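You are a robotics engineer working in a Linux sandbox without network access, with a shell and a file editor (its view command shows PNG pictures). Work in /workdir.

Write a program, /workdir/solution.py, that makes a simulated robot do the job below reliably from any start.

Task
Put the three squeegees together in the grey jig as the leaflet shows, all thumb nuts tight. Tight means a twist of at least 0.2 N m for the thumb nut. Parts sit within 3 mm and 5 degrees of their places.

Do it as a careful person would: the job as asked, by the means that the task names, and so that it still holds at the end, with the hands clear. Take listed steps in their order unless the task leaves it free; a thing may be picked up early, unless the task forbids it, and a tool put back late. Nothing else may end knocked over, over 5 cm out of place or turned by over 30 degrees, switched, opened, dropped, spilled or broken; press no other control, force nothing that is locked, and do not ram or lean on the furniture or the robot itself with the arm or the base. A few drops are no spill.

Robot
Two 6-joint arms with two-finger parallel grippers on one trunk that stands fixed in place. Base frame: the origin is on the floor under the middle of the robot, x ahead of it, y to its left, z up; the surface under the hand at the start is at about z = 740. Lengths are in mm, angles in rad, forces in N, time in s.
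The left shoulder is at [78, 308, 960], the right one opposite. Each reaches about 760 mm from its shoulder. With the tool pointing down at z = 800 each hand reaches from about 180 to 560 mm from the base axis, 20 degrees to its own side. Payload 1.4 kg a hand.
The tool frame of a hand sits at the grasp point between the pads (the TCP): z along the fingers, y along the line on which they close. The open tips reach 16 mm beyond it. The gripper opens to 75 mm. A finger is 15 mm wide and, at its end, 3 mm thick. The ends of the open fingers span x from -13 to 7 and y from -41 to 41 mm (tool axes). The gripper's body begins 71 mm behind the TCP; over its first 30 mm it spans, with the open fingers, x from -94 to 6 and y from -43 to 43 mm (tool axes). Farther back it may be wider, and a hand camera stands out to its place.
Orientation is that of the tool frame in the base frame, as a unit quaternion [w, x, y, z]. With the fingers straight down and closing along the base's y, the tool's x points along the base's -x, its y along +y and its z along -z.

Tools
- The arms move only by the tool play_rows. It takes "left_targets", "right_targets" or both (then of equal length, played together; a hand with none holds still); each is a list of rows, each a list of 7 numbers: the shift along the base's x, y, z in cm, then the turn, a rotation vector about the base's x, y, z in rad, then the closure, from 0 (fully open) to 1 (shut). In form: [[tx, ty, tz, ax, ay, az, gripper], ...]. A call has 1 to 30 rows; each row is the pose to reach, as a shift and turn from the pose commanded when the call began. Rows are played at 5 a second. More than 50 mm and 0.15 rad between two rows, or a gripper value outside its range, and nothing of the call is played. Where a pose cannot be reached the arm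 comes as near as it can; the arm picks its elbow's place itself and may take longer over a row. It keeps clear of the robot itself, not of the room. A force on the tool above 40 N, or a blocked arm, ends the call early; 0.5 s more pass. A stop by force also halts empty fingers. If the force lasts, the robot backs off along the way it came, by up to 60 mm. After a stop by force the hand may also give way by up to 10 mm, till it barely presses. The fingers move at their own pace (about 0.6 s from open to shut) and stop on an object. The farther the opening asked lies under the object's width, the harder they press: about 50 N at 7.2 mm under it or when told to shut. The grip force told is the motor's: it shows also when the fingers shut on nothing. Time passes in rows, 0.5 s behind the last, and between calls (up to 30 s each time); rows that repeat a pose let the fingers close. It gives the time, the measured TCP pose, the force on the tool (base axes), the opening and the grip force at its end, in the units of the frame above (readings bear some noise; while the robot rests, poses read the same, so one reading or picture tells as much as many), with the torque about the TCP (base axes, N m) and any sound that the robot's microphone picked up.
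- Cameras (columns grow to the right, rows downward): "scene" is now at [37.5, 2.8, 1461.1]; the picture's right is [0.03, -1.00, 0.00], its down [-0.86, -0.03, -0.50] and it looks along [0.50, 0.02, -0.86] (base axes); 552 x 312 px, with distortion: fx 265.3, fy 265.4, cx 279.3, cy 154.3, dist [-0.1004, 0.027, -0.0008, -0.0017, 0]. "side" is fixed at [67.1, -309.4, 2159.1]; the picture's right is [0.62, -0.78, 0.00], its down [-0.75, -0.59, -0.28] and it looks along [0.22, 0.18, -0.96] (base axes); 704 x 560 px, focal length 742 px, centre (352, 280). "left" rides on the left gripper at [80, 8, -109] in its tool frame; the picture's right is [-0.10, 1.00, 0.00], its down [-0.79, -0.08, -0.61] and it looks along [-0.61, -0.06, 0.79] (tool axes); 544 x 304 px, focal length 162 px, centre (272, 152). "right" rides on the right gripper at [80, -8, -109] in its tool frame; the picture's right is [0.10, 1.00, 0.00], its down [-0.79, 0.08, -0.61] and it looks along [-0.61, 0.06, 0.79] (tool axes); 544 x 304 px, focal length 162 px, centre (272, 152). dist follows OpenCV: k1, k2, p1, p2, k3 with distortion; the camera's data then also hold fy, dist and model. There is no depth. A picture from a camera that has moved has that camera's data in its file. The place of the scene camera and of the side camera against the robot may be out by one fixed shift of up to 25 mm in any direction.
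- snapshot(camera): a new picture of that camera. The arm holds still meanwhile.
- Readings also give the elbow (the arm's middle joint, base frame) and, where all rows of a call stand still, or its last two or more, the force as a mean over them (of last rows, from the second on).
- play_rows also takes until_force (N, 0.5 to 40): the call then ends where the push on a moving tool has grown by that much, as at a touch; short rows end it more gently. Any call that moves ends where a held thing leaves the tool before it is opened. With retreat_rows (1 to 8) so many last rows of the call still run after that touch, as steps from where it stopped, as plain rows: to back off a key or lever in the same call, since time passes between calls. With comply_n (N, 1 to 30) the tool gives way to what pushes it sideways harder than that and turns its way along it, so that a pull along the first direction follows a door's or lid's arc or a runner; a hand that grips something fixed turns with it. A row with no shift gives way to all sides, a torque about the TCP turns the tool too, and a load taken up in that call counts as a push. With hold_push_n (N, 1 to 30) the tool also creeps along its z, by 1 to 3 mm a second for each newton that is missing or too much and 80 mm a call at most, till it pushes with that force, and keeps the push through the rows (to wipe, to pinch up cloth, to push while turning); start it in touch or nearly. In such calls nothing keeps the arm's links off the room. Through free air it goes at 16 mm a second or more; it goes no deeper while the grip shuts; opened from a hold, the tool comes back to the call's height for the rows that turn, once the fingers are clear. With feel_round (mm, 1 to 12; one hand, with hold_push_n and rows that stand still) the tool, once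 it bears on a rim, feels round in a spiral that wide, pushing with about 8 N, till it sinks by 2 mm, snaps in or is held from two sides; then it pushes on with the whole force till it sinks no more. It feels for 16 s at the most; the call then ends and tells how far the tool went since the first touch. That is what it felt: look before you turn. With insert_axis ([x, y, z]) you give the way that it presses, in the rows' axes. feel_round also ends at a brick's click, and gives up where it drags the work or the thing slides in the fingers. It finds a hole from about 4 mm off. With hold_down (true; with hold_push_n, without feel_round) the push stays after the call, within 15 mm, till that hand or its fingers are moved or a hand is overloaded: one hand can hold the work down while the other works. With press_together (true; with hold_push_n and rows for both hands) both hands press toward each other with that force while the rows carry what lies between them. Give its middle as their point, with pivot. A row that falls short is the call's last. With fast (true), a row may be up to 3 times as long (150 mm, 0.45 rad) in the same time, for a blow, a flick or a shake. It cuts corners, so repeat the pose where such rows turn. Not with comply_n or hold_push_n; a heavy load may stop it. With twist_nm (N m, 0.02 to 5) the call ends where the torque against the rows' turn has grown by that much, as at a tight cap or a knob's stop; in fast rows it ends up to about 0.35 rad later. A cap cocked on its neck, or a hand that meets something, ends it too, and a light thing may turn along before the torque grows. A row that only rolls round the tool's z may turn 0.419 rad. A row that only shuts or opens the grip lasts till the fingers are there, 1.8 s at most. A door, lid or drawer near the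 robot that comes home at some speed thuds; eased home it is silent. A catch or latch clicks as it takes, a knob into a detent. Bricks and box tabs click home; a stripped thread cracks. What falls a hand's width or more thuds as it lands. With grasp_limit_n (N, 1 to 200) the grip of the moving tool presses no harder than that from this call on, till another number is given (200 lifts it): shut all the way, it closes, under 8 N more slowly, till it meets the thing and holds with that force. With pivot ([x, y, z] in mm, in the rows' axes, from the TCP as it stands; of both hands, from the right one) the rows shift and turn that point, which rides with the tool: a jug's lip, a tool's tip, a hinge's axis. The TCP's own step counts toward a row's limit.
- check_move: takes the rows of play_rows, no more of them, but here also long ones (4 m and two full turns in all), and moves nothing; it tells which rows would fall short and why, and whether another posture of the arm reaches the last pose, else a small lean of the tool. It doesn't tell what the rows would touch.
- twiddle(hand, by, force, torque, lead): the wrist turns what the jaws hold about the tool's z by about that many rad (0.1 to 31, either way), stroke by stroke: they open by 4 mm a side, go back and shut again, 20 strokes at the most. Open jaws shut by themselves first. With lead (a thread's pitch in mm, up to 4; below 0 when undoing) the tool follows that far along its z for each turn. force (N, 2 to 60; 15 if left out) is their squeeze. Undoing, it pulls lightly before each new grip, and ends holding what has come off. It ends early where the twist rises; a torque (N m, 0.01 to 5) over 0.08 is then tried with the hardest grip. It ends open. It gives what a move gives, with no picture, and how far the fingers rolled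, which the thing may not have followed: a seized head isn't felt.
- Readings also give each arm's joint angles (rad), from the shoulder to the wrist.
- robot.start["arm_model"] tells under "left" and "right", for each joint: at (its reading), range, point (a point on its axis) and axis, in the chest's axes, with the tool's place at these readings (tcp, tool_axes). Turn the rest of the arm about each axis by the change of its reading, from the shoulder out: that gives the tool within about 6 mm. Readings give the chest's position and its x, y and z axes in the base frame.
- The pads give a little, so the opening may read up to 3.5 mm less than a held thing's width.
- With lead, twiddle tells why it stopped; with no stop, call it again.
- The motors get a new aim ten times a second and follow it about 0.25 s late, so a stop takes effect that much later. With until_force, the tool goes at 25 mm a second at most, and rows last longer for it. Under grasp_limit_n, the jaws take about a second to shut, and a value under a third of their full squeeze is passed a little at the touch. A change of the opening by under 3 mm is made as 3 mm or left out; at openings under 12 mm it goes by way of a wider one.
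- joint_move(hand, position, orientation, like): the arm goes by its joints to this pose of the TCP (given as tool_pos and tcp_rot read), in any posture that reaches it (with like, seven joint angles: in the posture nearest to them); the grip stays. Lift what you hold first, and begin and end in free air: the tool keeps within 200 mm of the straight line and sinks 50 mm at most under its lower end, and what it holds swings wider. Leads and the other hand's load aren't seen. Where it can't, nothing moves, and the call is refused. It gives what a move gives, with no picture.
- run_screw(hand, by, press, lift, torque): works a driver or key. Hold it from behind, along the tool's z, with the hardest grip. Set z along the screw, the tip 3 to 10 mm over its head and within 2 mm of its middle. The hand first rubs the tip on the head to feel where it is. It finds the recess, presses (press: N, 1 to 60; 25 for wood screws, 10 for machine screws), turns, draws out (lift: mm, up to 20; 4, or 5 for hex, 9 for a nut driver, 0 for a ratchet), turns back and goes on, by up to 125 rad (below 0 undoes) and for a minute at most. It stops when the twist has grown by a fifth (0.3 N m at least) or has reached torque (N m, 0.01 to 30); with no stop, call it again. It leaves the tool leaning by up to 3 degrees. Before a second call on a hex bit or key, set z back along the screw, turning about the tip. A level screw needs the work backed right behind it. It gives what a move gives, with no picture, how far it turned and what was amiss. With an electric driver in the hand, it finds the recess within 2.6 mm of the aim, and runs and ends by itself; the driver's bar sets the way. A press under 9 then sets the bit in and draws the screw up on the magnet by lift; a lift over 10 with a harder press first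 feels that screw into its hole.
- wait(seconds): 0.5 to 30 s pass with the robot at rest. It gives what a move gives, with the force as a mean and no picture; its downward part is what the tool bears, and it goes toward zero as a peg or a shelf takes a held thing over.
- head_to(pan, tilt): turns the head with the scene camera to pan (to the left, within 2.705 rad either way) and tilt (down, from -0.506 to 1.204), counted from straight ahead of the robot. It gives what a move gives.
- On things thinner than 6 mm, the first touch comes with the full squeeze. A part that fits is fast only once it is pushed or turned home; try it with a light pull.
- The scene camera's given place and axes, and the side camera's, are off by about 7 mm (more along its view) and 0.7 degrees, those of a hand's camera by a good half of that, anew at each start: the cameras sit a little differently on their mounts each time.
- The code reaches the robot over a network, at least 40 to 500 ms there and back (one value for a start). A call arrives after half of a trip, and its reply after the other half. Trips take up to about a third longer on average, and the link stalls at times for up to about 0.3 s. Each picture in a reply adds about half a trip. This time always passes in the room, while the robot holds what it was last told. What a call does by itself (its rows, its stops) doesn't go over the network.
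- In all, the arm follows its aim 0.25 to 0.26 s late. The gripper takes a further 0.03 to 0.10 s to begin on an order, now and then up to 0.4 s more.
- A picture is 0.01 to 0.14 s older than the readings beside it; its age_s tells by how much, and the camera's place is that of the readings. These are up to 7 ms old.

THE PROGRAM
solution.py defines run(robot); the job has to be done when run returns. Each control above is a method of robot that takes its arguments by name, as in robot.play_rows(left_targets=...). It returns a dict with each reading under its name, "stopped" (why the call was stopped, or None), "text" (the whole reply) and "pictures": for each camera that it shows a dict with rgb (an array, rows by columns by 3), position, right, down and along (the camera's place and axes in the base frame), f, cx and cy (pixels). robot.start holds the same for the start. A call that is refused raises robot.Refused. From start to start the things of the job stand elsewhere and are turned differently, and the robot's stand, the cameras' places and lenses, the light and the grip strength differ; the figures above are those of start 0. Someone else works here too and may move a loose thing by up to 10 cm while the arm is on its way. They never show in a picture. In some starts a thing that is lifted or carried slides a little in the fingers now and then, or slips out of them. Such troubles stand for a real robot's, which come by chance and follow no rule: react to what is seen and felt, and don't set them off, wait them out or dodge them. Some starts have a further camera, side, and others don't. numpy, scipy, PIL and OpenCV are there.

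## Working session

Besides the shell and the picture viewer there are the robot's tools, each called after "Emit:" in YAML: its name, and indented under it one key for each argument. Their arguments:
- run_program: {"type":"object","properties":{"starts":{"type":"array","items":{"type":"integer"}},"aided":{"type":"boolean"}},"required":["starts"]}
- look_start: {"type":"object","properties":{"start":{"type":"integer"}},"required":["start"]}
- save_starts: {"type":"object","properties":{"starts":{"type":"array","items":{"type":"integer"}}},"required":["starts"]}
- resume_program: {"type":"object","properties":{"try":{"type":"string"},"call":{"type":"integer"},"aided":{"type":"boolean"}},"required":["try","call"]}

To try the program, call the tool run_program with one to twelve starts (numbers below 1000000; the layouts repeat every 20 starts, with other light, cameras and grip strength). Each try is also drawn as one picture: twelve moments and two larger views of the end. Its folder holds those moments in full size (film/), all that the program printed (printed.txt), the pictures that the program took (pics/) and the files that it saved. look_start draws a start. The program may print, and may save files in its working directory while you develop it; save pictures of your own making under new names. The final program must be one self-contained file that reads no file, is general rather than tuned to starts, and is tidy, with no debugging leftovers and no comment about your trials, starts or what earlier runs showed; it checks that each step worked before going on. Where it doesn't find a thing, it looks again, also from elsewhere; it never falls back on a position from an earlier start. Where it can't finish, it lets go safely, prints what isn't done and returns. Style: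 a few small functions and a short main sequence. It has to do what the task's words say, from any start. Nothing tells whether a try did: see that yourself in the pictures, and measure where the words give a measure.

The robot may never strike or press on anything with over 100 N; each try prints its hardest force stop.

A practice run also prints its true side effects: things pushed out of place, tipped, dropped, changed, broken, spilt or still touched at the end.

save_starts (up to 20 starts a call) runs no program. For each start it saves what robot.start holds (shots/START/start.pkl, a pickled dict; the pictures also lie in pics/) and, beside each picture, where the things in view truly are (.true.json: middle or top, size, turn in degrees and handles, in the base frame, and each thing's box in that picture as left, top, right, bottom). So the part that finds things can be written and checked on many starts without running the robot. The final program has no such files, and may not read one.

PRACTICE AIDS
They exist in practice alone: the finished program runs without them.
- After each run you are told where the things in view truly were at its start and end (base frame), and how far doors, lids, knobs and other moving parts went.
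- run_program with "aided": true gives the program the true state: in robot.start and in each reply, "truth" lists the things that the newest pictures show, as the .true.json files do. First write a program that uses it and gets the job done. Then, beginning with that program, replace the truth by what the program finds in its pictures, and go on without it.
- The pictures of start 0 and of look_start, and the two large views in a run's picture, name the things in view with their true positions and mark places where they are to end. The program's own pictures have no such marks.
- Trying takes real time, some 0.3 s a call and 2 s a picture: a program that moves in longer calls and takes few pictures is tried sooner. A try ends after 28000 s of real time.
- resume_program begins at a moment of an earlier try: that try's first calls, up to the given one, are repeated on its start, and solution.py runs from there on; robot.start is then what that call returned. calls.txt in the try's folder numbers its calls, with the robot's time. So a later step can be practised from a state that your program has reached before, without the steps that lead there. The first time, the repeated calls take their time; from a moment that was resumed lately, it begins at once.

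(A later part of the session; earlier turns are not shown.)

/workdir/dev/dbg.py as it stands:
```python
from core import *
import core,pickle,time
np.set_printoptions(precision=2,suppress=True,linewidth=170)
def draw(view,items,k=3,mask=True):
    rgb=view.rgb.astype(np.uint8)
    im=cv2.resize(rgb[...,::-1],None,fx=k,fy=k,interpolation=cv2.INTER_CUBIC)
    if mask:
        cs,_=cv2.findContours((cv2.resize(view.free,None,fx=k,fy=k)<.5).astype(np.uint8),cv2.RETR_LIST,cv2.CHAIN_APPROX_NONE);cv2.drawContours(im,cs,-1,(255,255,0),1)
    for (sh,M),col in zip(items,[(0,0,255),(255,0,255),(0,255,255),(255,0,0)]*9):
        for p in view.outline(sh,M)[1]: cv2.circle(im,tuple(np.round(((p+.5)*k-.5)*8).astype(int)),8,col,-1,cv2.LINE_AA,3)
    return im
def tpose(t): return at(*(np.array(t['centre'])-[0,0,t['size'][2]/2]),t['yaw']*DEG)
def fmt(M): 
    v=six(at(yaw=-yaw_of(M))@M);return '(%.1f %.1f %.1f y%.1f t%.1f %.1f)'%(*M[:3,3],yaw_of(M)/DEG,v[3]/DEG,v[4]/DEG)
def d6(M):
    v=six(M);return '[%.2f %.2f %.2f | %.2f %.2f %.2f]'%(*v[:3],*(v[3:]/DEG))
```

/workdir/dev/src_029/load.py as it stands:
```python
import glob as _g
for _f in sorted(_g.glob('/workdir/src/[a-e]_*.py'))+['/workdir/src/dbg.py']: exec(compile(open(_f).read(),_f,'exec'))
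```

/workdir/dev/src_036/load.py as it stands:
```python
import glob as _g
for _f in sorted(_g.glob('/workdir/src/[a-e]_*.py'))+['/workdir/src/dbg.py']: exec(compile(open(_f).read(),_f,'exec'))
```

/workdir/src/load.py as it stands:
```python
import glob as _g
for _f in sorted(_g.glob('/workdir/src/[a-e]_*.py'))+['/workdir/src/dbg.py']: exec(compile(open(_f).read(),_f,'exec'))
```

```bash
cd /workdir && cat src/e_steps.py
```

```text
# ---------------------------------------------------------------- taking and placing

def lower(arm, goal, force=4):
    """Go gently down to the goal or to a touch, and tell how far above the goal that is. A stop may be the joints'
    friction, so it has to come twice."""
    for _ in range(3):
        before = arm.tool()[2, 3]
        if not arm.go(goal, pace=2.5, until_force=force) or before - arm.tool()[2, 3] < 1.5:
            break
    log('  lowered', d6(inv(goal @ DOWN) @ arm.tool() @ DOWN), arm.read('contact_force'), bool(arm.reply['stopped'])) #D
    return (arm.tool() - goal)[2, 3]


def approach(bench, thing, plan):
    """Bring the fingers down to their pose on a thing, looking at it on the way. Gives its pose in the tool's frame."""
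    arm, pose = bench.use(plan.arm), plan.source
    log(' plan', thing.name, arm.side, plan.width, fmt(plan.source @ plan.grip @ DOWN), fmt(plan.goal), fmt(plan.goal @ plan.grip @ DOWN), round(plan.effort, 2)) #D
    bench.tried.append(pose @ plan.grip)
    arm.travel(raised(pose @ plan.grip, 2 * thing.hover), opening=plan.width and plan.width + 14)
    for _ in range(3):
        view = arm.look()
        found = locate(thing.filtered(view), thing.shape, pose, thing.stray, enough=.8)
        shot('pick', view, thing, found, pose) #D
        if found.share < .45:
            raise Trouble(f'the {thing.name} is not where it was')
        pose = found.pose
        if norm(arm.tool() - raised(pose @ plan.grip, thing.hover)) < 1.5:
            break
        arm.settle(raised(pose @ plan.grip, thing.hover))
    short = lower(arm, pose @ plan.grip, 6)
    if short > 5:
        raise Trouble(f'the fingers do not get down to the {thing.name}')
    return inv(raised(pose @ plan.grip, short)) @ pose


def grasp(arm, name, width):
    arm.go(opening=0, rest=3)
    log('  gripped', arm.read('grip_width')) #D
    check_grip(arm, name, width)


def check_grip(arm, name, width):
    if not width - 4.5 < arm.read('grip_width') < width + 2:
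        raise Trouble(f'the {name} is not in the fingers')


def let_go(arm, height=30):
    arm.go(opening=min(75, arm.read('grip_width') + 12), rest=2)
    arm.go(raised(arm.tool(), height), pace=15)


def set_down(bench, part, plan, hold):
    plan.arm.travel(raised(plan.goal @ inv(hold), 15))
    lower(plan.arm, raised(plan.goal @ inv(hold), -2))
    let_go(plan.arm)


def carry(bench, part, plan, deliver):
    """Take the part and deliver it. If that fails with the part in the fingers, it goes back to where it was."""
    hold = approach(bench, part, plan)
    grasp(plan.arm, part.name, plan.width)
    try:
        plan.arm.go(raised(plan.arm.tool(), 30), pace=15)
        check_grip(plan.arm, part.name, plan.width)
        deliver(bench, part, plan, hold)
    except Trouble:
        if plan.arm.closure == 1 and plan.arm.read('grip_width') > 3:
            set_down(bench, part, replace(plan, goal=plan.source), hold)
        raise


def see_fit(bench, arm, part, hold):
    """The part's pose in the fingers, in which it may have slid, and its seat."""
    check_grip(arm, part.name, part.width)
    view = arm.look()
    found = part.fit_held(view, arm.tool() @ hold)
    shot('hold', view, part, found, arm.tool() @ hold) #D
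    if found.share < .3:
        raise Trouble(f'the {part.name} does not show in the fingers')
    view.cover(part.shape.points(found.pose))
    return inv(arm.tool()) @ found.pose, bench.see_seat(view, part)


def gap(part, pose, seat):
    """How far the part's ends are from their places, at most: across and in height."""
    ends = np.outer((-1, 1), [max(part.size[0] / 2 - 20, 0), 0, 0])
    miss = apply(pose, ends) - apply(seat, ends)
    return norm(miss[:, :2], axis=1).max(), miss[:, 2].max()


def feel_height(arm, nut, hold, seat):
    """The nut's pose in the fingers, put right by a touch on its stud: it is too small to judge its distance by eye."""
    arm.settle(raised(seat @ at(y=5), nut.rim + 8) @ inv(hold))
    lower(arm, raised(seat @ at(y=5), nut.rim - 6) @ inv(hold))
    height = gap(nut, arm.tool() @ hold, seat)[1]
    log('  felt', round(height, 1)) #D
    arm.go(raised(arm.tool(), 5))
    return hold @ at(z=nut.rim - height)


SEARCH = rigid(np.r_[np.zeros((2, 3)), spokes(4), np.zeros((1, 3)), 2 * spokes(7)])


def insert(bench, part, plan, hold):
    """Line the held part up over its seat and lower it. Where it doesn't go in, try a little to the side."""
    arm, twin = plan.arm, inv(bench.jig @ part.seat) @ plan.goal
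    arm.travel(raised(plan.goal @ inv(hold), part.rim + 14))
    seen, seat = see_fit(bench, arm, part, hold)
    if isinstance(part, Nut):
        hold = seen = feel_height(arm, part, seen, seat @ twin)
    arm.go(raised(seat @ twin, part.rim + 5) @ inv(seen), pace=10)
    seen, seat = see_fit(bench, arm, part, hold)
    for aside in twin @ SEARCH:
        arm.settle(raised(seat @ aside, part.rim + 3.5) @ inv(seen))
        lower(arm, raised(seat @ aside, part.release - 1) @ inv(seen))
        seen, seat = see_fit(bench, arm, part, hold)
        across, height = gap(part, arm.tool() @ seen, seat @ twin)
        log('  down', round(across, 2), round(height, 1), d6(inv(seat @ twin) @ arm.tool() @ seen)) #D
        if across < 3 and height < part.rim - 4:
            if isinstance(part, Strip):
                arm.go(raised(arm.tool(), 3.5))                 # off the handle, which an opening finger would shift
            return let_go(arm)
        arm.go(raised(arm.tool(), max(4, part.rim + 4 - height)), pace=10)
    raise Trouble(f'the {part.name} does not go into its place')


def seen_gap(bench, arm, part):
    """The gap between a part that was let go and its seat."""
    view = arm.look()
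    seat = bench.see_seat(view, part, part)
    found = best_fit(part.filtered(view), part.shape, [seat, raised(seat, 5)], (.5, .5, 5, .01, .04, .008), 4)
    shot('seated', view, part, found, seat) #D
    return gap(part, found.pose, seat) if found.share > .4 else (np.inf, np.inf)


def press_home(part, plan):
    """Press on a strip with the shut fingers. Tells how far above its seat it stays."""
    arm, touch = plan.arm, raised(plan.goal @ plan.grip, part.size[2] + 1)
    arm.go(raised(touch, 25), opening=0)
    height = lower(arm, raised(touch, -3), 6) - 3
    log('  pressed', round(height, 1)) #D
    let_go(arm)
    return height


def is_seated(bench, part, plan):
    bench.use(plan.arm).travel(raised(plan.goal @ plan.grip, part.release + 30), opening=plan.width + 14)
    across, height = seen_gap(bench, plan.arm, part)
    if isinstance(part, Strip) and across < 2.8 and height > 7:
        height = press_home(part, plan)
    return across < 2.8 and height < part.slack


# ---------------------------------------------------------------- bringing things within reach

def plan_drag(bench, thing, pose, options, way, width):
    plan = bench.plan(pose[None], np.array(options), rigid([way]) @ pose, width)
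    if plan is None:
        raise Trouble(f'the {thing.name} lies out of reach')
    return plan


def drag(arm, way, lift=0):
    """Take the fingers, and what they hold or hook, along a shift. The joints' give is made up for."""
    start, lag = raised(arm.tool(), lift), 0
    for shift in np.linspace(0, way, int(norm(way) / 8) + 2).tolist() + [way] * 4:
        wanted = arm.solve(rigid(shift) @ start)[0]
        arm.go(arm.tool(wanted + lag), pace=8, follow=0)
        lag += .6 * (wanted - arm.angles())
        log('  drag', np.array(shift), (arm.tool() - arm.tool(wanted))[:3, 3], arm.read('contact_force'), (arm.tool(wanted + lag) - arm.tool(wanted))[:3, 3]) #D
        if norm(arm.read('contact_force')) > 25:
            break
    arm.go(raised(arm.tool(), -lift), pace=10, follow=0)


def move_jig(bench, way):
    """Slide the jig by one of its nearest brackets. That end is raised a little, so as not to catch on the table's edge."""
    ahead = np.sign(bench.jig[0, 1])
    slot, options = 0 if ahead > 0 else 2, []
    for side in (-1, 1):
        outside, yaws = (10.3, [(1 - side) * np.pi / 2]) if bench.fitted else (4.5, [0, np.pi])
        options += list(grips((side * (LENGTHS[slot] / 2 + outside), SLOT_Y[slot] - 22.5 * ahead, PLATE + 1), 0, yaws, [0]))
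    jig = Thing('jig', bench.work())
    plan = plan_drag(bench, jig, bench.jig, options, way, 28)
    approach(bench, jig, plan)
    grasp(plan.arm, jig.name, plan.width)
    drag(plan.arm, way, 6)
    let_go(plan.arm, 50)


def overreach(bench, part):
    """How far the part's seat lies beyond the middle of the stretch in which the hands can work."""
    return (bench.jig @ part.seat)[0, 3] - np.mean([arm.base[0] for arm in bench.arms]) - 305


def fetch_jig(bench, tolerance=7):
    """The far seats are beyond the hands' reach, so the jig is brought nearer."""
    jig = bench.find_jig()
    bench.home = jig if bench.home is None else bench.home
    beyond = overreach(bench, Bar(1))
    log('  beyond', round(beyond, 1)) #D
    if abs(beyond) > tolerance:
        move_jig(bench, np.array([-beyond, 0, 0]))
    return abs(beyond) <= tolerance


def return_jig(bench):
    way = (bench.home - bench.find_jig())[:3, 3]
    if norm(way) > 35:
        move_jig(bench, way - 20 * unit(way))
    return norm(way) <= 35


def shove(bench, part, pose):
    """Pull a far part nearer, or push one that is too near away, with the shut fingers behind its neck."""
    neck = apply(pose, part.neck)
    offset = neck[:2] - bench.nearer_arm(pose).base
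    beyond = offset - unit(offset) * np.clip(norm(offset), 270, 460)
    if norm(beyond) < 25:
        raise Trouble(f'the {part.name} cannot be taken where it lies')
    frame = at(*neck, heading(beyond if isinstance(part, Nut) else pose[:2, 1] * (pose[:2, 1] @ beyond)))
    way, tip = -min(norm(beyond), 80) * frame[:3, 0], (part.width / 2 + 16, 0, -3)
    hooks = [frame @ leaning(tip, *turn, 0) @ at(z=-TIP) for turn in grid((-90, 90), np.arange(0, 41, 5)) * DEG]
    plan = plan_drag(bench, part, pose, inv(pose) @ hooks, way, 0)
    approach(bench, part, plan)
    drag(plan.arm, way)
    plan.arm.go(raised(plan.arm.tool(), 35), pace=15)


def plan_seating(bench, part, pose):
    return bench.plan(pose @ part.twins, part.grips, bench.jig @ part.seat @ part.twins, part.width)


def good_stands(bench, part, pose):
    """A few poses from which the part could be seated: on a mat or, for a strip, turned round where it is."""
    places = pose[None] if isinstance(part, Strip) else free_places(bench.overview(), part, yaw_of(bench.jig))
    stands = places if isinstance(part, Nut) else np.r_[places, places @ at(yaw=np.pi)]
    plans = filter(None, (plan_seating(bench, part, stand) for stand in stands))
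    plans = sorted(plans, key=lambda plan: plan.effort + norm(plan.source - pose) / 300)
    return np.array([plan.source for plan in plans[:3]]).reshape(-1, 4, 4)


def stopovers(bench, part, pose):
    """Plans that take the part to a good stand: a handle also by a stud, a nut as upright as may be."""
    stands = good_stands(bench, part, pose)
    if isinstance(part, Nut):
        level = heading(pose[2]) + np.array([-15, 0, 15, 165, 180, 195]) * DEG
        sources = pose @ (at(yaw=level) if tilt_of(pose) % np.pi > 5 * DEG else part.twins)
        options = grips(part.neck, 8, [0], np.arange(-180, 180, 5) * DEG)
        for tilt in np.array([0, 10, 20, 30, 50, 90, 105]) * DEG:
            goals = (stands[:1] @ tipped(ALL_ROUND, (-tilt, tilt))[:, None]).reshape(-1, 4, 4)
            yield bench.plan(sources, options, raised(goals, MAT - part.shape.points(goals)[..., 2].min(-1)), part.width)
    else:
        yield bench.plan(pose[None], part.grips, stands, part.width)
    if isinstance(part, Handle):
        studs = [grips((side * STUD_X[part.slot], STUD_Y, 24), 7, (-np.pi / 2, np.pi / 2)) for side in (-1, 1)]
        yield bench.plan(pose[None], np.concatenate(studs), stands, 6)


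def rearrange(bench, part, pose):
    """Make it easier to take a part to its seat."""
    seats = bench.jig @ part.seat @ part.twins
    if plan := next(filter(None, stopovers(bench, part, pose)), None):
        carry(bench, part, plan, set_down)
    elif bench.effort(bench.nearer_arm(pose), seats[:, None] @ part.grips).min() == np.inf:
        move_jig(bench, np.array([-15 * np.sign(overreach(bench, part)), 0, 0]))
    else:
        shove(bench, part, pose)


# ---------------------------------------------------------------- the steps

TIGHT = .35                                 # N m: well over the 0.2 that is asked, as the wrist's reading is coarse


def prepare_arm(bench, arm):
    jig = bench.find_jig()
    return calibrate(arm, jig) and norm(bench.find_jig() - jig) < 6


def place(bench, part):
    if not fetch_jig(bench, 35):
        return False
    pose = bench.find(part)
    toppled = isinstance(part, Nut) and tilt_of(pose) > 5 * DEG
    plan = None if toppled else plan_seating(bench, part, pose)
    if plan is None:
        rearrange(bench, part, pose)
        return False
    fell_in = min(gap(part, pose, seat)[0] for seat in bench.jig @ part.seat @ part.twins) < 6
    if not (fell_in and is_seated(bench, part, plan)):
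        carry(bench, part, plan, insert)
        if not is_seated(bench, part, plan):
            raise Trouble(f'the {part.name} does not sit in its place')
    bench.fitted.append(part)
    return True


def line_up(bench, arm, nut):
    """Bring the open fingers round the nut. Gives the tool's poses along a stroke, which keep the wrist over it."""
    place = (bench.jig @ nut.seat)[:3, 3]
    stroke = grips((0, 0, 12), 5.5, heading(place[:2] - arm.base) + np.arange(112.5, -113, -7.5) * DEG, [10 * DEG])
    stroke = stroke[arm.reaches(at(*place) @ stroke)]
    if len(stroke) < 15:
        raise Trouble(f'the {nut.name} is out of reach')
    middle = stroke[len(stroke) // 2]
    arm.travel(at(*place + 28 * UP) @ middle, opening=40)
    for _ in range(2):
        place = bench.see_seat(arm.look(), nut)[:3, 3]
        arm.go(at(*place + 22 * UP) @ middle)
    lower(arm, at(*place) @ middle)
    return raised(at(*place) @ stroke, np.linspace(0, -1, len(stroke)))


def regrip(arm, nut, stroke):
    """Take the nut anew at the stroke's start. Gives the twist that is read while the wrist turns nothing."""
    arm.go(opening=40, rest=2)
    reached = norm(stroke[:, :3, 0] - arm.tool()[:3, 0], axis=1).argmin()
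    arm.go(*stroke[reached::-1], stroke[1])
    idle = arm.read('wrist_torque')[2]
    grasp(arm, nut.name, nut.width)
    return idle


def turn_tight(arm, nut, stroke):
    """One stroke. Where the nut resists it is turned on in steps, as the hand springs back from a stop."""
    idle = regrip(arm, nut, stroke)
    stopped = arm.go(*stroke[2:], twist_nm=.25)
    log('  stroke', len(stroke), norm(stroke[:, :3, 0] - arm.tool()[:3, 0], axis=1).argmin(), round(idle, 2), arm.read('wrist_torque')[2], arm.read('contact_force'), stopped) #D
    if stopped or arm.read('wrist_torque')[2] - idle > .2:
        idle = regrip(arm, nut, stroke)
        for pose in stroke[2:14]:
            arm.go(pose, rest=2, follow=0)
            log('   step', round(idle, 2), arm.read('wrist_torque')[2], round(yaw_of(inv(pose @ DOWN) @ arm.tool() @ DOWN) / DEG, 1), arm.read('contact_force')) #D
            if arm.read('wrist_torque')[2] - idle > TIGHT:
                for q in stroke[norm(stroke - pose, axis=(1, 2)).argmin() + 1:][:EXTRA]: #D
                    arm.go(q, rest=2, follow=0); log('   more', arm.read('wrist_torque')[2], round(yaw_of(inv(q @ DOWN) @ arm.tool() @ DOWN) / DEG, 1), arm.read('contact_force')) #D
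                return True
    return False


def tighten(bench, nut):
    arm = bench.use(bench.nearer_arm(bench.jig @ nut.seat))
    stroke = line_up(bench, arm, nut)
    if not any(turn_tight(arm, nut, stroke) for _ in range(450 // len(stroke))):
        raise Trouble(f'the {nut.name} does not get tight')
    let_go(arm)
    return seen_gap(bench, arm, nut)[1] < 4


def persist(step, bench, *things, tries=10):
    """Repeat a step till it tells that it is done. After a trouble, let go and begin it again."""
    reason, bench.tried = 'it does not come right', []
    for _ in range(tries):
        try:
            log('==', step.__name__, *(getattr(thing, 'name', '') for thing in things), 't', max(arm.reply['clock'] for arm in bench.arms)) #D
            for arm in bench.arms:
                if arm.closure == 1:
                    let_go(arm)
            if step(bench, *things):
                return
        except (Trouble, bench.robot.Refused) as trouble:
            log('TROUBLE', trouble) #D
            reason = trouble
    raise Trouble(reason)
```

```bash
cd /workdir && cat src/dbg.py src/spy.py src/x_dev.py src/x_blk.py src/x_body.py tmp/rep.py tmp/t_body.py; ls runs | tail -30; df -h /workdir | tail -1
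```

```text
import sys,pickle,time,json,glob,os
np.set_printoptions(precision=2,suppress=True,linewidth=170)
def draw(view,items,k=3,mask=False):
    rgb=np.clip(view.rgb,0,255).astype(np.uint8)
    im=cv2.resize(rgb[...,::-1],None,fx=k,fy=k,interpolation=cv2.INTER_CUBIC)
    if mask:
        cs,_=cv2.findContours((cv2.resize(view.free,None,fx=k,fy=k)<.5).astype(np.uint8),cv2.RETR_LIST,cv2.CHAIN_APPROX_NONE);cv2.drawContours(im,cs,-1,(255,255,0),1)
    for (sh,M),col in zip(items,[(0,0,255),(255,0,255),(0,255,255),(255,0,0)]*9):
        for p in view.outline(sh,M)[1]: cv2.circle(im,tuple(np.round(((p+.5)*k-.5)*8).astype(int)),7,col,-1,cv2.LINE_AA,3)
    return im
def tpose(t): return at(*(np.array(t['centre'])-[0,0,t['size'][2]/2]),t['yaw']*DEG)
def fmt(M):
    v=six(at(yaw=-yaw_of(M))@M);return '(%.1f %.1f %.1f y%.1f t%.1f %.1f)'%(*M[:3,3],yaw_of(M)/DEG,v[3]/DEG,v[4]/DEG)
def d6(M):
    v=six(M);return '[%.1f %.1f %.1f | %.1f %.1f %.1f]'%(*v[:3],*(v[3:]/DEG))
def tile(ims,cols):
    H=max(i.shape[0] for i in ims);W=max(i.shape[1] for i in ims)
    ims=[cv2.copyMakeBorder(i,0,H-i.shape[0],0,W-i.shape[1],0) for i in ims]
    while len(ims)%cols: ims.append(np.zeros_like(ims[0]))
    return np.vstack([np.hstack(ims[r:r+cols]) for r in range(0,len(ims),cols)])
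def scatter(x,y,c=None,title='',W=230,H=170):
    im=np.full((H,W,3),255,np.uint8);x,y=np.array(x,float),np.array(y,float);c=np.zeros(len(x)) if c is None else np.array(c,float)
    n=lambda v:(v-v.min())/(np.ptp(v)+1e-9)
    col=cv2.applyColorMap((n(c)*255).astype(np.uint8)[None],cv2.COLORMAP_JET)[0]
    for a,b,k in zip(n(x),n(y),col): cv2.circle(im,(int(8+a*(W-16)),int(H-20-b*(H-42))),2,k.tolist(),-1)
    cv2.putText(im,'%s y%.1f..%.1f'%(title,y.min(),y.max()),(2,12),0,.38,(0,0,0));cv2.putText(im,'x %.0f..%.0f'%(x.min(),x.max()),(2,H-4),0,.38,(0,0,0))
    cv2.rectangle(im,(0,0),(W-1,H-1),(150,150,150));return im
class Spy:
    def __init__(s,r,n=0): s.r=r;s.start=r.start;s.n=n;s.Refused=getattr(r,'Refused',KeyError)
    def __getattr__(s,k):
        def f(**kw):
            s.n+=1;rep=getattr(s.r,k)(**kw);s.last=rep
            if k=='snapshot': rep['pictures'][kw['camera']]['call']=s.n
            if rep.get('stopped') and not('until_force' in kw or 'twist_nm' in kw): log('STOP',s.n,rep['stopped'])
            for l in rep.get('text','').splitlines():
                if any(w in l for w in('sound','short','heard','microphone')): log('TEXT',s.n,l[:200])
            return rep
        return f
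LOG=open('log.txt','w');SHOTS=[];SPY=[None]
def log(*a): print(*a,file=LOG,flush=True)
def shot(tag,view,thing,found,guess):
    shape=getattr(thing,'shape',thing);name=getattr(thing,'name','')
    log('   ~%d'%view.data['call'],tag,name,round(found.share,2),d6(inv(guess)@found.pose),fmt(found.pose) if tag in('examine','pull') else '')
    pts,spots,_=view.outline(shape,found.pose)
    SHOTS.append(dict(tag=tag,name=name,call=view.data['call'],cam=view.pose,grey=view.grey,free=np.packbits(view.free>.5),guess=guess,pose=found.pose,share=found.share,spots=spots.astype(np.float32)))
def checkpoint(b,k):
    pickle.dump(dict(start={q:v for q,v in START.items()},jig=b.jig,home=b.home,grey=b.grey,fitted=[PARTS.index(p) for p in b.fitted],k=k,
        arms=[(a.errors,a.grey,a.aim,a.closure) for a in b.arms]),open('state_%d.pkl'%b.robot.n,'wb'));log('CHECKPOINT',b.robot.n)
def steps(b):
    S=[(prepare_arm,a) for a in b.arms]+[(fetch_jig,)]
    for p in PARTS:
        S.append((place,p))
        if isinstance(p,Nut): S.append((tighten,p))
    return S+[(return_jig,)]
def run(robot):
    global START
    t0=time.time();k0=0
    if RESUME:
        st=pickle.load(open('/workdir/runs/%s/state_%d.pkl'%RESUME,'rb'));spy=Spy(robot,RESUME[1]);now=robot.start;START=spy.start=st['start'];b=Bench(spy)
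        b.jig,b.home,b.grey,b.fitted,k0=st['jig'],st['home'],st['grey'],[PARTS[i] for i in st['fitted']],st['k']
        for a,s in zip(b.arms,st['arms']): a.errors,a.grey,a.aim,a.closure=s;a.reply=now
    else: b=Bench(Spy(robot));START=robot.start
    try:
        for k,(f,*a) in enumerate(steps(b)):
            if k<k0 or k in SKIP: continue
            if k>=2:
                b.robot.wait(seconds=.5);checkpoint(b,k)
            if k>=STOP: break
            persist(f,b,*a,tries=TRIES)
    except Trouble as e: print('NOT DONE',e)
    finally:
        pickle.dump(SHOTS,open('shots.pkl','wb'));print('real',round(time.time()-t0),'cpu',round(time.process_time()))
    for a in b.arms: a.park()
def run(robot):
    b=Bench(robot);a=b.arms[0];st=pickle.load(open('/workdir/runs/039_start318/state_452.pkl','rb'));a.errors=st['arms'][0][0];b.arms[1].park()
    G=at(305.8,393.7,835.5,90*DEG)@rigid(turn=(0,35*DEG,0))@DOWN;P=at(260,1.6*a.base[1],960,.7)@DOWN
    a.travel(P);robot.head_to(pan=.9,tilt=.8)
    for k,q in enumerate(np.linspace(a.solve(P)[0],a.solve(G)[0],13)):
        try: a.go(a.tool(q));s='ok'
        except Trouble as e: s=a.reply['text'][:0]+'BLK';robot.snapshot(camera='scene')
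        print(k,s,np.round((a.angles()-q)/DEG,1),a.read('contact_force'),a.read('wrist_torque'))
    a.travel(P)
    try: a.go(G)
    except Trouble: print(a.reply['text'][:900]);robot.snapshot(camera='scene')
def rows_to(arm,G):
    s=arm.chain(arm.aim);return np.c_[(G[:,:3,3]-s[:3,3])/10,six(G@inv(s))[:,3:],np.full(len(G),arm.closure)].tolist()
def run(robot):
    b=Bench(robot);a=b.arms[0];st=pickle.load(open('/workdir/runs/039_start318/state_452.pkl','rb'));a.errors=st['arms'][0][0]
    for k in range(4):
        b.view_from_above(a,at(306,384,749),45,55*DEG);b.overview();time.sleep(6*(k%2))
        print('parked',(a.angles()-a.aim)/DEG,a.read('contact_force'))
        try: a.travel(at(305.8,393.7,795.5,90*DEG)@rigid(turn=(0,35*DEG,0))@DOWN,opening=40)
        except Trouble as e: print(k,e,a.angles()/DEG,a.read('contact_force'),a.read('elbow'))
    a.errors=a.errors*0;a.travel(at(380,300,860)@DOWN,opening=40);out=[];rng=np.random.default_rng(1)
    for k in range(900):
        h,roll,lean,tw,z=rng.uniform([-80*DEG,-115*DEG,0,0,760],[60*DEG,115*DEG,45*DEG,2*np.pi,880])
        if k%2: tw=h+np.pi+rng.normal()*.8
        G=np.array([leaning((*(a.base+r*np.array([np.cos(h),np.sin(h)])),z),h+roll,lean,tw) for r in np.arange(360,79,-10)])
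        try: r=robot.check_move(left_targets=rows_to(a,G)).get('left hand would fall short','')
        except robot.Refused as e: r='REF '+str(e)
        out.append((G,r))
    pickle.dump((robot.start['arm_model'],out),open('cm.pkl','wb'))
# rep.py run : short report of each start of a run
import sys,glob,re
for d in sorted(glob.glob('/workdir/runs/'+sys.argv[1]+'*')):
    try: L=open(d+'/log.txt').read().splitlines()
    except Exception: print(d,'no log');continue
    out=[];cur='';ck=''
    for l in L:
        if l.startswith('CHECKPOINT'): ck=l.split()[1]
        if l.startswith('=='): cur=re.sub(r"squeegee's | t [\d.]+$",'',l[3:])
        if l.startswith('TROUBLE') and not any(w in l for w in('cannot be taken','come nearer','go back')): out.append('[%s %s] %s'%(ck,cur,l[8:]))
        if l.startswith(('STOP','TEXT')): out.append('[%s %s] %s'%(ck,cur,re.sub(r'[\d.]+','',l.replace('out of reach, approached as far as the arm can','')) [:75] if l[0]=='T' else l[:75]))
    hops=sum(1 for l in L if l.startswith('  down'))-sum(1 for l in L if 'seated' in l and l.startswith('   ~'))
    print(d.split('/')[-1],'steps',sum(l.startswith('==') for l in L),'stopovers',sum(l.startswith(' stopover') for l in L),'pulls',sum(l.startswith(' pull') for l in L),'hops',sum(1 for a,b in zip(L,L[1:]) if a.startswith('  down') and 'hold' in b),'last:',cur)
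    prev=None
    for o in out:
        if o!=prev: print('   ',o)
        prev=o
exec(open('/workdir/tmp/rv.py').read());import re,collections
class R: start=pickle.load(open('/workdir/runs/039_start318/state_452.pkl','rb'))['start']
a=Arm(R(),'left');_,out=pickle.load(open('/workdir/runs/040_start318/cm.pkl','rb'))
print(collections.Counter(re.sub(r'[\d.]+','',r.split('(')[-1].split(';')[0]) for G,r in out))
D=[]
for G,r in out:
    m=re.search(r"\(row (\d+): the arm would meet the robot's body",r)
    if m and int(m[1])>1:
        k=int(m[1])-1;q,miss=a.solve(G[k-1:k+1]);D.append((G[k-1],G[k],q[0],q[1],miss[0],miss[1]))
pickle.dump(D,open('/workdir/tmp/body.pkl','wb'))
dep=np.array([(BEAM-abs(apply(d[1],HAND))).min(-1).max() for d in D]);print(len(D),np.percentile(dep,[0,2,10,25,50,75,90,98,100]))
for d,x in sorted(zip(D,dep),key=lambda t:t[1])[:60:3]: print(round(x),fmt(d[1]@DOWN),np.round(d[3]/DEG))
036_start211
037_start202
037_start203
037_start204
037_start208
037_start209
037_start210
037_start211
037_start218
038_start202
038_start204
038_start208
038_start209
038_start211
038_start218
039_start302
039_start303
039_start305
039_start307
039_start309
039_start310
039_start311
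039_start312
039_start313
039_start315
039_start317
039_start318
040_start318
041_start318
042_start318
/dev/vda        252G  3.6G   78G   5% /
```

```bash
cd /workdir && cat runs/042_start318/printed.txt | head -40; ls runs/042_start318 runs/042_start318/pics | head -30; python3 tmp/rep.py 039 | cut -c1-150 | head -120
```

```text
0 ok [ 0.3  0.2 -0.4  0.2  0.3  0. ] [ 0.2 -0.2 -0.6] [ 0.   -0.04 -0.01]
1 ok [-0.2 -0.3  0.1  0.2  0.  -0.3] [-1.  -1.8 -0.8] [-0.03 -0.01  0.01]
2 BLK [-0.1 -2.1 -0.7  1.2  1.7 -3.3] [ 0.4  0.5 -0.1] [-0.02  0.01  0.  ]
3 BLK [ 0.2 -3.1 -1.2  2.3  2.2 -4.3] [ 1.1 -1.1  0.4] [-0.01  0.    0.01]
4 BLK [ 0.4 -3.9 -0.8  2.6  2.4 -4.6] [ 0.4 -2.2 -0.2] [-0.02  0.    0.02]
5 BLK [ 0.8 -5.1 -1.8  4.1  3.9 -6.6] [0.3 1.5 0.4] [-0.02 -0.01  0.02]
6 BLK [ 1.1 -4.1 -0.9  4.2  2.7 -5. ] [ 0.6 -0.2 -0.6] [-0.02  0.01  0.04]
7 BLK [ 1.3 -4.7 -1.3  4.9  3.3 -5.3] [ 0.3 -0.1  0.1] [-0.05  0.03 -0.02]
8 BLK [ 1.4 -5.3 -1.   4.8  3.5 -5.7] [0.8 0.2 0.2] [-0.02  0.03 -0.02]
9 BLK [ 1.5 -3.6 -0.3  3.7  2.4 -3.9] [ 0.1 -1.2 -0.1] [-0.03  0.01  0.02]
10 BLK [ 1.5 -4.4 -0.8  4.4  3.1 -5.2] [0.8 0.5 0.5] [0.   0.03 0.01]
11 BLK [ 1.4 -3.6 -0.9  4.6  2.6 -4.4] [ 0.3 -0.9  0.1] [ 0.01  0.02 -0.02]
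12 BLK [ 1.5 -5.5 -1.4  5.2  4.4 -7.1] [-0.6  0.8  0.2] [0.01 0.01 0.  ]
Traceback (most recent call last):
  File "solution.py", line 1346, in run
    a.travel(P)
    ~~~~~~~~^^^
  File "solution.py", line 455, in travel
    self.go(*way[self.reaches(way)], goal, **how)
    ~~~~~~~^^^^^^^^^^^^^^^^^^^^^^^^^^^^^^^^^^^^^^
  File "solution.py", line 437, in go
    raise Trouble(self.reply['stopped'])
<run_path>.Trouble: stopped in row 6 (left hand): the arm was blocked; the commanded pose is now the measured one
runs/042_start318:
calls.txt
film
film.png
log.txt
pics
printed.txt
solution.py

runs/042_start318/pics:
000_left.json
000_left.png
000_right.json
000_right.png
000_scene.json
000_scene.png
000_side.json
000_side.png
008_scene.json
008_scene.png
010_scene.json
010_scene.png
012_scene.json
012_scene.png
014_scene.json
014_scene.png
016_scene.json
016_scene.png
018_scene.json
018_scene.png
039_start302 steps 32 stopovers 0 pulls 0 hops 0 last: return_jig
    [238 place medium rubber] a place is out of the right arm's reach
    [419 place short left nut] TEXT  left hand : row  (row : the arm would meet the robot's body; short by
    [840 place medium right nut] the medium squeegee's right nut does not show in the fingers
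    [1091 place long right nut] STOP 1097 stopped in row 20 (left hand): the arm was blocked (arm near the 
    [1091 place long right nut] stopped in row 20 (left hand): the arm was blocked (arm near the robot's body); the commanded pose is now the measured
    [1091 place long right nut] TEXT  left hand : row  (row : the arm would meet the robot's body; short by
039_start303 steps 42 stopovers 0 pulls 0 hops 0 last: return_jig
    [73 fetch_jig] STOP 92 stopped in row 2 (right hand): the held thing left the tool; the co
    [73 fetch_jig] stopped in row 2 (right hand): the held thing left the tool; the commanded pose is now the measured one
    [589 place short left nut] the short squeegee's left nut does not show in the fingers
    [749 place short right nut] the short squeegee's right nut does not show in the fingers
    [908 place medium left nut] the fingers do not get down to the medium squeegee's left nut
    [1090 place medium right nut] the medium squeegee's right nut does not show in the fingers
039_start305 steps 41 stopovers 0 pulls 0 hops 0 last: return_jig
    [128 place short handle] STOP 142 stopped in row 14 (left hand): the held thing left the tool; the c
    [128 place short handle] stopped in row 14 (left hand): the held thing left the tool; the commanded pose is now the measured one
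    [174 place medium handle] STOP 191 stopped in row 3 (left hand): the held thing left the tool; the co
    [174 place medium handle] stopped in row 3 (left hand): the held thing left the tool; the commanded pose is now the measured one
    [1068 tighten long left nut] STOP 1143 stopped in row 16 (left hand): the held thing left the tool; the 
    [1068 tighten long left nut] stopped in row 16 (left hand): the held thing left the tool; the commanded pose is now the measured one
    [1068 tighten long left nut] STOP 1160 stopped in row 8 (left hand): the held thing left the tool; the c
    [1068 tighten long left nut] stopped in row 8 (left hand): the held thing left the tool; the commanded pose is now the measured one
    [1068 tighten long left nut] STOP 1177 stopped in row 14 (left hand): the held thing left the tool; the 
    [1068 tighten long left nut] stopped in row 14 (left hand): the held thing left the tool; the commanded pose is now the measured one
    [1068 tighten long left nut] STOP 1194 stopped in row 10 (left hand): the held thing left the tool; the 
    [1068 tighten long left nut] stopped in row 10 (left hand): the held thing left the tool; the commanded pose is now the measured one
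    [1215 place long right nut] the fingers do not get down to the long squeegee's right nut
039_start307 steps 41 stopovers 0 pulls 0 hops 0 last: return_jig
    [73 fetch_jig] STOP 104 stopped in row 2 (right hand): the held thing left the tool; the c
    [73 fetch_jig] stopped in row 2 (right hand): the held thing left the tool; the commanded pose is now the measured one
    [214 place long handle] the fingers do not get down to the long handle
    [214 place long handle] STOP 287 stopped in row 1 (left hand): the force on the tool passed its lim
    [214 place long handle] stopped in row 1 (left hand): the force on the tool passed its limit at 40 N (the readings are from after the stop); the c
    [214 place long handle] the fingers do not get down to the long handle
    [214 place long handle] the long handle is not in the fingers
    [214 place long handle] the fingers do not get down to the long handle
    [214 place long handle] the long handle is not in the fingers
    [214 place long handle] the fingers do not get down to the long handle
    [1071 place medium right nut] the medium squeegee's right nut does not show in the fingers
039_start309 steps 24 stopovers 0 pulls 0 hops 0 last: place short left nut
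    [127 place medium handle] STOP 154 stopped in row 6 (left hand): the held thing left the tool; the co
    [127 place medium handle] stopped in row 6 (left hand): the held thing left the tool; the commanded pose is now the measured one
    [420 place short left nut] TEXT  left hand : row  (row : the arm would meet the robot's body; short by
    [420 place short left nut] the fingers do not get down to the short squeegee's left nut
    [420 place short left nut] TEXT  left hand : row  (row : the arm would meet the robot's body; short by
    [420 place short left nut] the short squeegee's left nut is not where it was
    [420 place short left nut] TEXT  left hand : row  (row : the arm would meet the robot's body; short by
    [420 place short left nut] STOP 562 stopped in row 1 (left hand): the arm was blocked (arm near the ro
    [420 place short left nut] stopped in row 1 (left hand): the arm was blocked (arm near the robot's body); the commanded pose is now the measured o
    [420 place short left nut] TEXT  left hand : row  (row : the arm would meet the robot's body; short by
    [420 place short left nut] the short squeegee's left nut is not where it was
    [420 place short left nut] TEXT  left hand : row  (row : the arm would meet the robot's body; short by
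    [420 place short left nut] STOP 646 stopped in row 5 (left hand): the force on the tool passed its lim
    [420 place short left nut] stopped in row 5 (left hand): the force on the tool passed its limit at 40 N (the readings are from after the stop); th
    [420 place short left nut] TEXT  left hand : row  (row : the arm would meet the robot's body; short by
    [420 place short left nut] the short squeegee's left nut is not where it was
    [420 place short left nut] TEXT  left hand : row  (row : the arm would meet the robot's body; short by
    [420 place short left nut] STOP 737 stopped in row 9 (left hand): the arm was blocked; the commanded p
    [420 place short left nut] stopped in row 9 (left hand): the arm was blocked; the commanded pose is now the measured one
    [420 place short left nut] TEXT  left hand : row  (row : the arm would meet the robot's body; short by
    [420 place short left nut] the fingers do not get down to the short squeegee's left nut
039_start310 steps 42 stopovers 0 pulls 0 hops 0 last: return_jig
    [547 place short left nut] the short squeegee's left nut does not show in the fingers
    [814 place medium left nut] the medium squeegee's left nut does not show in the fingers
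    [1074 place medium right nut] the medium squeegee's right nut does not show in the fingers
039_start311 steps 35 stopovers 0 pulls 0 hops 0 last: place medium left nut
    [71 fetch_jig] STOP 98 stopped in row 2 (right hand): the held thing left the tool; the co
    [71 fetch_jig] stopped in row 2 (right hand): the held thing left the tool; the commanded pose is now the measured one
    [538 place short left nut] the short squeegee's left nut does not show in the fingers
    [689 place short right nut] the short squeegee's right nut does not show in the fingers
    [935 place medium left nut] the medium squeegee's left nut does not show in the fingers
039_start312 steps 40 stopovers 0 pulls 0 hops 0 last: return_jig
    [371 place medium bar] a place is out of the right arm's reach
    [371 place medium bar] STOP 417 stopped in row 4 (right hand): the held thing left the tool; the c
    [371 place medium bar] stopped in row 4 (right hand): the held thing left the tool; the commanded pose is now the measured one
    [833 place medium right nut] the medium squeegee's right nut does not show in the fingers
    [1203 place long right nut] the long squeegee's right nut is not in the fingers
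039_start313 steps 34 stopovers 0 pulls 0 hops 0 last: place short right nut
    [71 fetch_jig] STOP 95 stopped in row 2 (left hand): the held thing left the tool; the com
    [71 fetch_jig] stopped in row 2 (left hand): the held thing left the tool; the commanded pose is now the measured one
    [128 place short handle] STOP 149 stopped in row 13 (left hand): the held thing left the tool; the c
    [128 place short handle] stopped in row 13 (left hand): the held thing left the tool; the commanded pose is now the measured one
    [551 place short left nut] STOP 575 stopped in row 3 (left hand): the held thing left the tool; the co
    [551 place short left nut] stopped in row 3 (left hand): the held thing left the tool; the commanded pose is now the measured one
    [551 place short left nut] the short squeegee's left nut does not show in the fingers
    [819 place short right nut] the short squeegee's right nut does not show in the fingers
    [819 place short right nut] STOP 927 stopped in row 1 (left hand): the held thing left the tool; the co
    [819 place short right nut] stopped in row 1 (left hand): the held thing left the tool; the commanded pose is now the measured one
    [819 place short right nut] the short squeegee's right nut does not show in the fingers
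039_start315 steps 30 stopovers 0 pulls 0 hops 0 last: place medium left nut
    [742 place medium left nut] the medium squeegee's left nut does not sit in its place
    [742 place medium left nut] the medium squeegee's left nut does not go into its place
    [742 place medium left nut] STOP 1637 stopped in row 3 (left hand): the held thing left the tool; the c
    [742 place medium left nut] stopped in row 3 (left hand): the held thing left the tool; the commanded pose is now the measured one
039_start317 steps 43 stopovers 0 pulls 0 hops 0 last: return_jig
    [73 fetch_jig] STOP 95 stopped in row 2 (right hand): the held thing left the tool; the co
    [73 fetch_jig] stopped in row 2 (right hand): the held thing left the tool; the commanded pose is now the measured one
    [655 place short right nut] the short squeegee's right nut does not show in the fingers
    [969 tighten medium left nut] TEXT  left hand : row  (row : the arm can't take that pose from this postur
    [1044 place medium right nut] the medium squeegee's right nut does not show in the fingers
039_start318 steps 35 stopovers 0 pulls 0 hops 0 last: return_jig
    [452 place short left nut] STOP 465 stopped in row 3 (left hand): the arm was blocked; the commanded p
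    [452 place short left nut] stopped in row 3 (left hand): the arm was blocked; the commanded pose is now the measured one
    [452 place short left nut] STOP 477 stopped in row 7 (left hand): the arm was blocked; the commanded p
    [452 place short left nut] stopped in row 7 (left hand): the arm was blocked; the commanded pose is now the measured one
    [452 place short left nut] STOP 490 stopped in row 5 (left hand): the arm was blocked; the commanded p
    [452 place short left nut] stopped in row 5 (left hand): the arm was blocked; the commanded pose is now the measured one
```

```bash
cd /workdir && cat tmp/sh.py tmp/rv.py tmp/t_sim.py; cat runs/041_start318/printed.txt | head -30
```

```text
# sh.py run [filters: tag / call numbers / lo-hi] : montage of logged fits
import sys,pickle,glob,cv2,numpy as np
run=glob.glob('/workdir/runs/'+sys.argv[1]+'*')[0];S=pickle.load(open(run+'/shots.pkl','rb'));A=sys.argv[2:]
opt=dict(a.split('=') for a in A if '=' in a);A=[a for a in A if '=' not in a]
k=float(opt.get('k',2));cols=int(opt.get('c',3));crop=list(map(int,opt.get('crop','130,40,420,260').split(',')))
tags=[a for a in A if not a[0].isdigit()];calls=set()
for a in A:
    if a[0].isdigit(): lo,hi=(a.split('-')*2)[:2];calls|=set(range(int(lo),int(hi)+1))
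sel=[s for s in S if (not tags or s['tag'] in tags) and (not calls or s['call'] in calls) and opt.get('n','') in s['name']]
ims={}
sys.path.insert(0,'/workdir/tmp');from pm import picmap;PM=picmap(run)
for s in sel:
    f=[PM[s['call']]]
    if not f: continue
    if s['call'] not in ims: ims[s['call']]=[cv2.resize(cv2.imread(f[0]),None,fx=k,fy=k,interpolation=cv2.INTER_CUBIC),[],None]
    im,t,_=ims[s['call']];col=[(0,0,255),(255,0,255),(255,255,0),(255,0,0)][len(t)%4];t.append('%s %.2f'%(s['tag'],s['share']))
    if len(s['spots']): ims[s['call']][2]=s['spots'].mean(0)
    if 'raw' not in opt:
        for p in s['spots']: cv2.circle(im,tuple(np.round(((p+.5)*k-.5)*8).astype(int)),5,col,-1,cv2.LINE_AA,3)
out=[]
for c,(im,t,m) in ims.items():
    x0,y0,x1,y1=crop
    if 'r' in opt and m is not None:
        r=int(opt['r']);x0,y0=int(np.clip(m[0]-r,0,544-2*r)),int(np.clip(m[1]-r,0,304-2*r));x1,y1=x0+2*r,y0+2*r
    im=im[int(y0*k):int(y1*k),int(x0*k):int(x1*k)].copy();cv2.putText(im,'%d '%c+' '.join(t),(3,14),0,.45,(0,255,255),1);out.append(im)
H=max(i.shape[0] for i in out);W=max(i.shape[1] for i in out);out=[cv2.copyMakeBorder(i,0,H-i.shape[0],0,W-i.shape[1],0) for i in out[:int(opt.get('max',24))]]
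while len(out)%cols: out.append(out[0]*0)
cv2.imwrite('/workdir/tmp/m.png',np.vstack([np.hstack(out[r:r+cols]) for r in range(0,len(out),cols)]));print(len(out))
exec(open('/workdir/src/load.py').read())
sys.path.insert(0,'/workdir/tmp');from pm import picmap
def log(*a):pass
def shot(*a):pass
def rundir(r): return glob.glob('/workdir/runs/'+r+'*')[0]
def shots(r):
    run=rundir(r);S=pickle.load(open(run+'/shots.pkl','rb'));PM=picmap(run)
    for s in S: s['file']=PM.get(s['call']);s['run']=os.path.basename(run)
    return S
def picture(f):
    d=json.load(open(f[:-4]+'.json'));d['rgb']=cv2.imread(f)[...,::-1].copy();return d
def view_of(s):
    v=View(picture(s['file']),s['cam'],s['grey']);v.free=np.unpackbits(s['free'])[:v.free.size].reshape(v.free.shape).astype(np.float32);return v
PART={p.name:p for p in PARTS}
def grey3(a): return cv2.cvtColor((np.clip(a,0,1)*255).astype(np.uint8),cv2.COLOR_GRAY2BGR)
def bgr(v): return np.clip(v.rgb[...,::-1],0,255).astype(np.uint8)
# offline walk through the decisions on all layouts
exec(open('/workdir/tmp/rv.py').read());exec(open('/workdir/tmp/lay.py').read())
NAME={'short rubber':'blue','medium rubber':'green','long rubber':'orange','short bar':'short clamp','medium bar':'medium clamp','long bar':'long clamp'}
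def truth(L,p):
    key=NAME.get(p.name,p.name.replace(' handle',' squeegee handle'));t=[t for t in L if t['name'].startswith(key)][0];P=tpose(t);P[2,3]=MAT if 'handle' in key else RAILS;return P
class R: start=pickle.load(open('/workdir/shots/0/start.pkl','rb'))
ST={}
def approach(bench,thing,plan): ST['plan']=plan
def drag(arm,way,lift=0): ST['pose']=rigid(way*(1-6/norm(way)))@ST['pose'];ST['what']='pull%d/l%d'%(norm(way),tilt_of(ST['plan'].source@ST['plan'].grip@DOWN)/DEG+.5)
def carry(bench,part,plan,deliver): ST['pose']=plan.goal;ST['what']='stop%d(%.1f)'%(plan.width,plan.effort)
def free_places(view,part,yaw): return at(*grid(ST['J'][0,3]+np.array([-110,-70,-30]),[ST['J'][1,3]+295]).T,MAT,yaw)
Arm.go=lambda *a,**k:None
for k in map(int,sys.argv[1:] or range(20)):
    b=Bench(R());b.overview=lambda:None;L=layout(k);J=ST['J']=tpose([t for t in L if 'jig' in t['name']][0]);t0=time.time()
    far=max((J@p.seat)[0,3] for p in PARTS if isinstance(p,Strip));b.jig=at(min(0,466-far))@J;out=[]
    for p in PARTS[:9]:
        ST['pose']=truth(L,p);res=[]
        try:
          for _ in range(6):
            pl=plan_seating(b,p,ST['pose'])
            if pl: res.append('%.1f%s'%(pl.effort,pl.arm.side[0]));break
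            rearrange(b,p,ST['pose']);res.append(ST['what'])
        except Trouble as e: res.append('FAIL '+str(e))
        if len(res)>1 or not pl or pl.effort>1.4: out.append(p.name[0]+p.name.split()[1][0]+':'+'>'.join(res))
        b.fitted.append(p)
    print(k,int(b.jig[0,3]),*out,'%.0fs'%(time.time()-t0))
orig ['row 8 (2.3 w40', 'row 7 (2.1 w40', 'row 7 (2.0 w40', 'row 6 (1.8 w40']
noopen ['row 8 (2.2 w75', 'row 7 (2.1 w75', 'row 8 (2.3 w75', 'row 6 (1.8 w75']
pre ['row 9 (3.8 w40', 'row 5 (3.0 w40', 'row 6 (3.2 w40', 'row 6 (3.3 w40']
upright ['ok3.5', 'ok3.5', 'ok3.5', 'ok3.5']
upno ['ok3.5', 'ok3.5', 'ok3.5', 'ok3.6']
direct ['row 3 (1.1 w40', 'row 3 (1.2 w40', 'row 3 (1.0 w40', 'row 3 (1.1 w40']
directno ['row 3 (1.2 w75', 'row 3 (1.1 w75', 'row 3 (1.0 w75', 'row 3 (1.1 w75']
slow ['row 12 3.0 w40', 'row 7 (2.0 w40', 'row 11 2.9 w40', 'row 9 (2.4 w40']
slowno ['row 10 2.5 w75', 'row 8 (2.2 w75', 'row 10 2.7 w75', 'row 12 3.0 w75']
down ['ok2.0', 'ok2.0', 'ok2.0', 'ok2.0']
downno ['ok2.0', 'ok2.0', 'ok2.0', 'ok2.0']
```

```bash
cd /workdir && python3 -c "
import cv2,glob,numpy as np
f=sorted(glob.glob('runs/042_start318/pics/*_scene.png'))[1:]
ims=[cv2.imread(x) for x in f[::3]][:4]
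cv2.imwrite('tmp/m.png',np.vstack([np.hstack(ims[:2]),np.hstack(ims[2:4])]))"; cat runs/042_start318/calls.txt | cut -c1-220 | head -32; ls runs/042_start318/film
```

```text
1 2.4 s play_rows
2 4.7 s play_rows
3 6.3 s head_to
4 7.2 s play_rows
5 8.2 s play_rows
6 9.1 s play_rows
7 9.2 s snapshot
8 10.3 s play_rows
9 10.4 s snapshot
10 11.5 s play_rows
11 11.6 s snapshot
12 12.6 s play_rows
13 12.7 s snapshot
14 13.9 s play_rows
15 14.0 s snapshot
16 15.1 s play_rows
17 15.2 s snapshot
18 16.3 s play_rows
19 16.4 s snapshot
20 17.6 s play_rows
21 17.6 s snapshot
22 18.7 s play_rows
23 18.8 s snapshot
24 20.0 s play_rows
25 20.1 s snapshot
26 21.0 s play_rows
27 21.1 s snapshot
28 23.1 s play_rows
00_0s.png
01_6s.png
02_9s.png
03_12s.png
04_13s.png
05_14s.png
06_15s.png
07_16s.png
08_18s.png
09_20s.png
10_21s.png
11_23s.png
```

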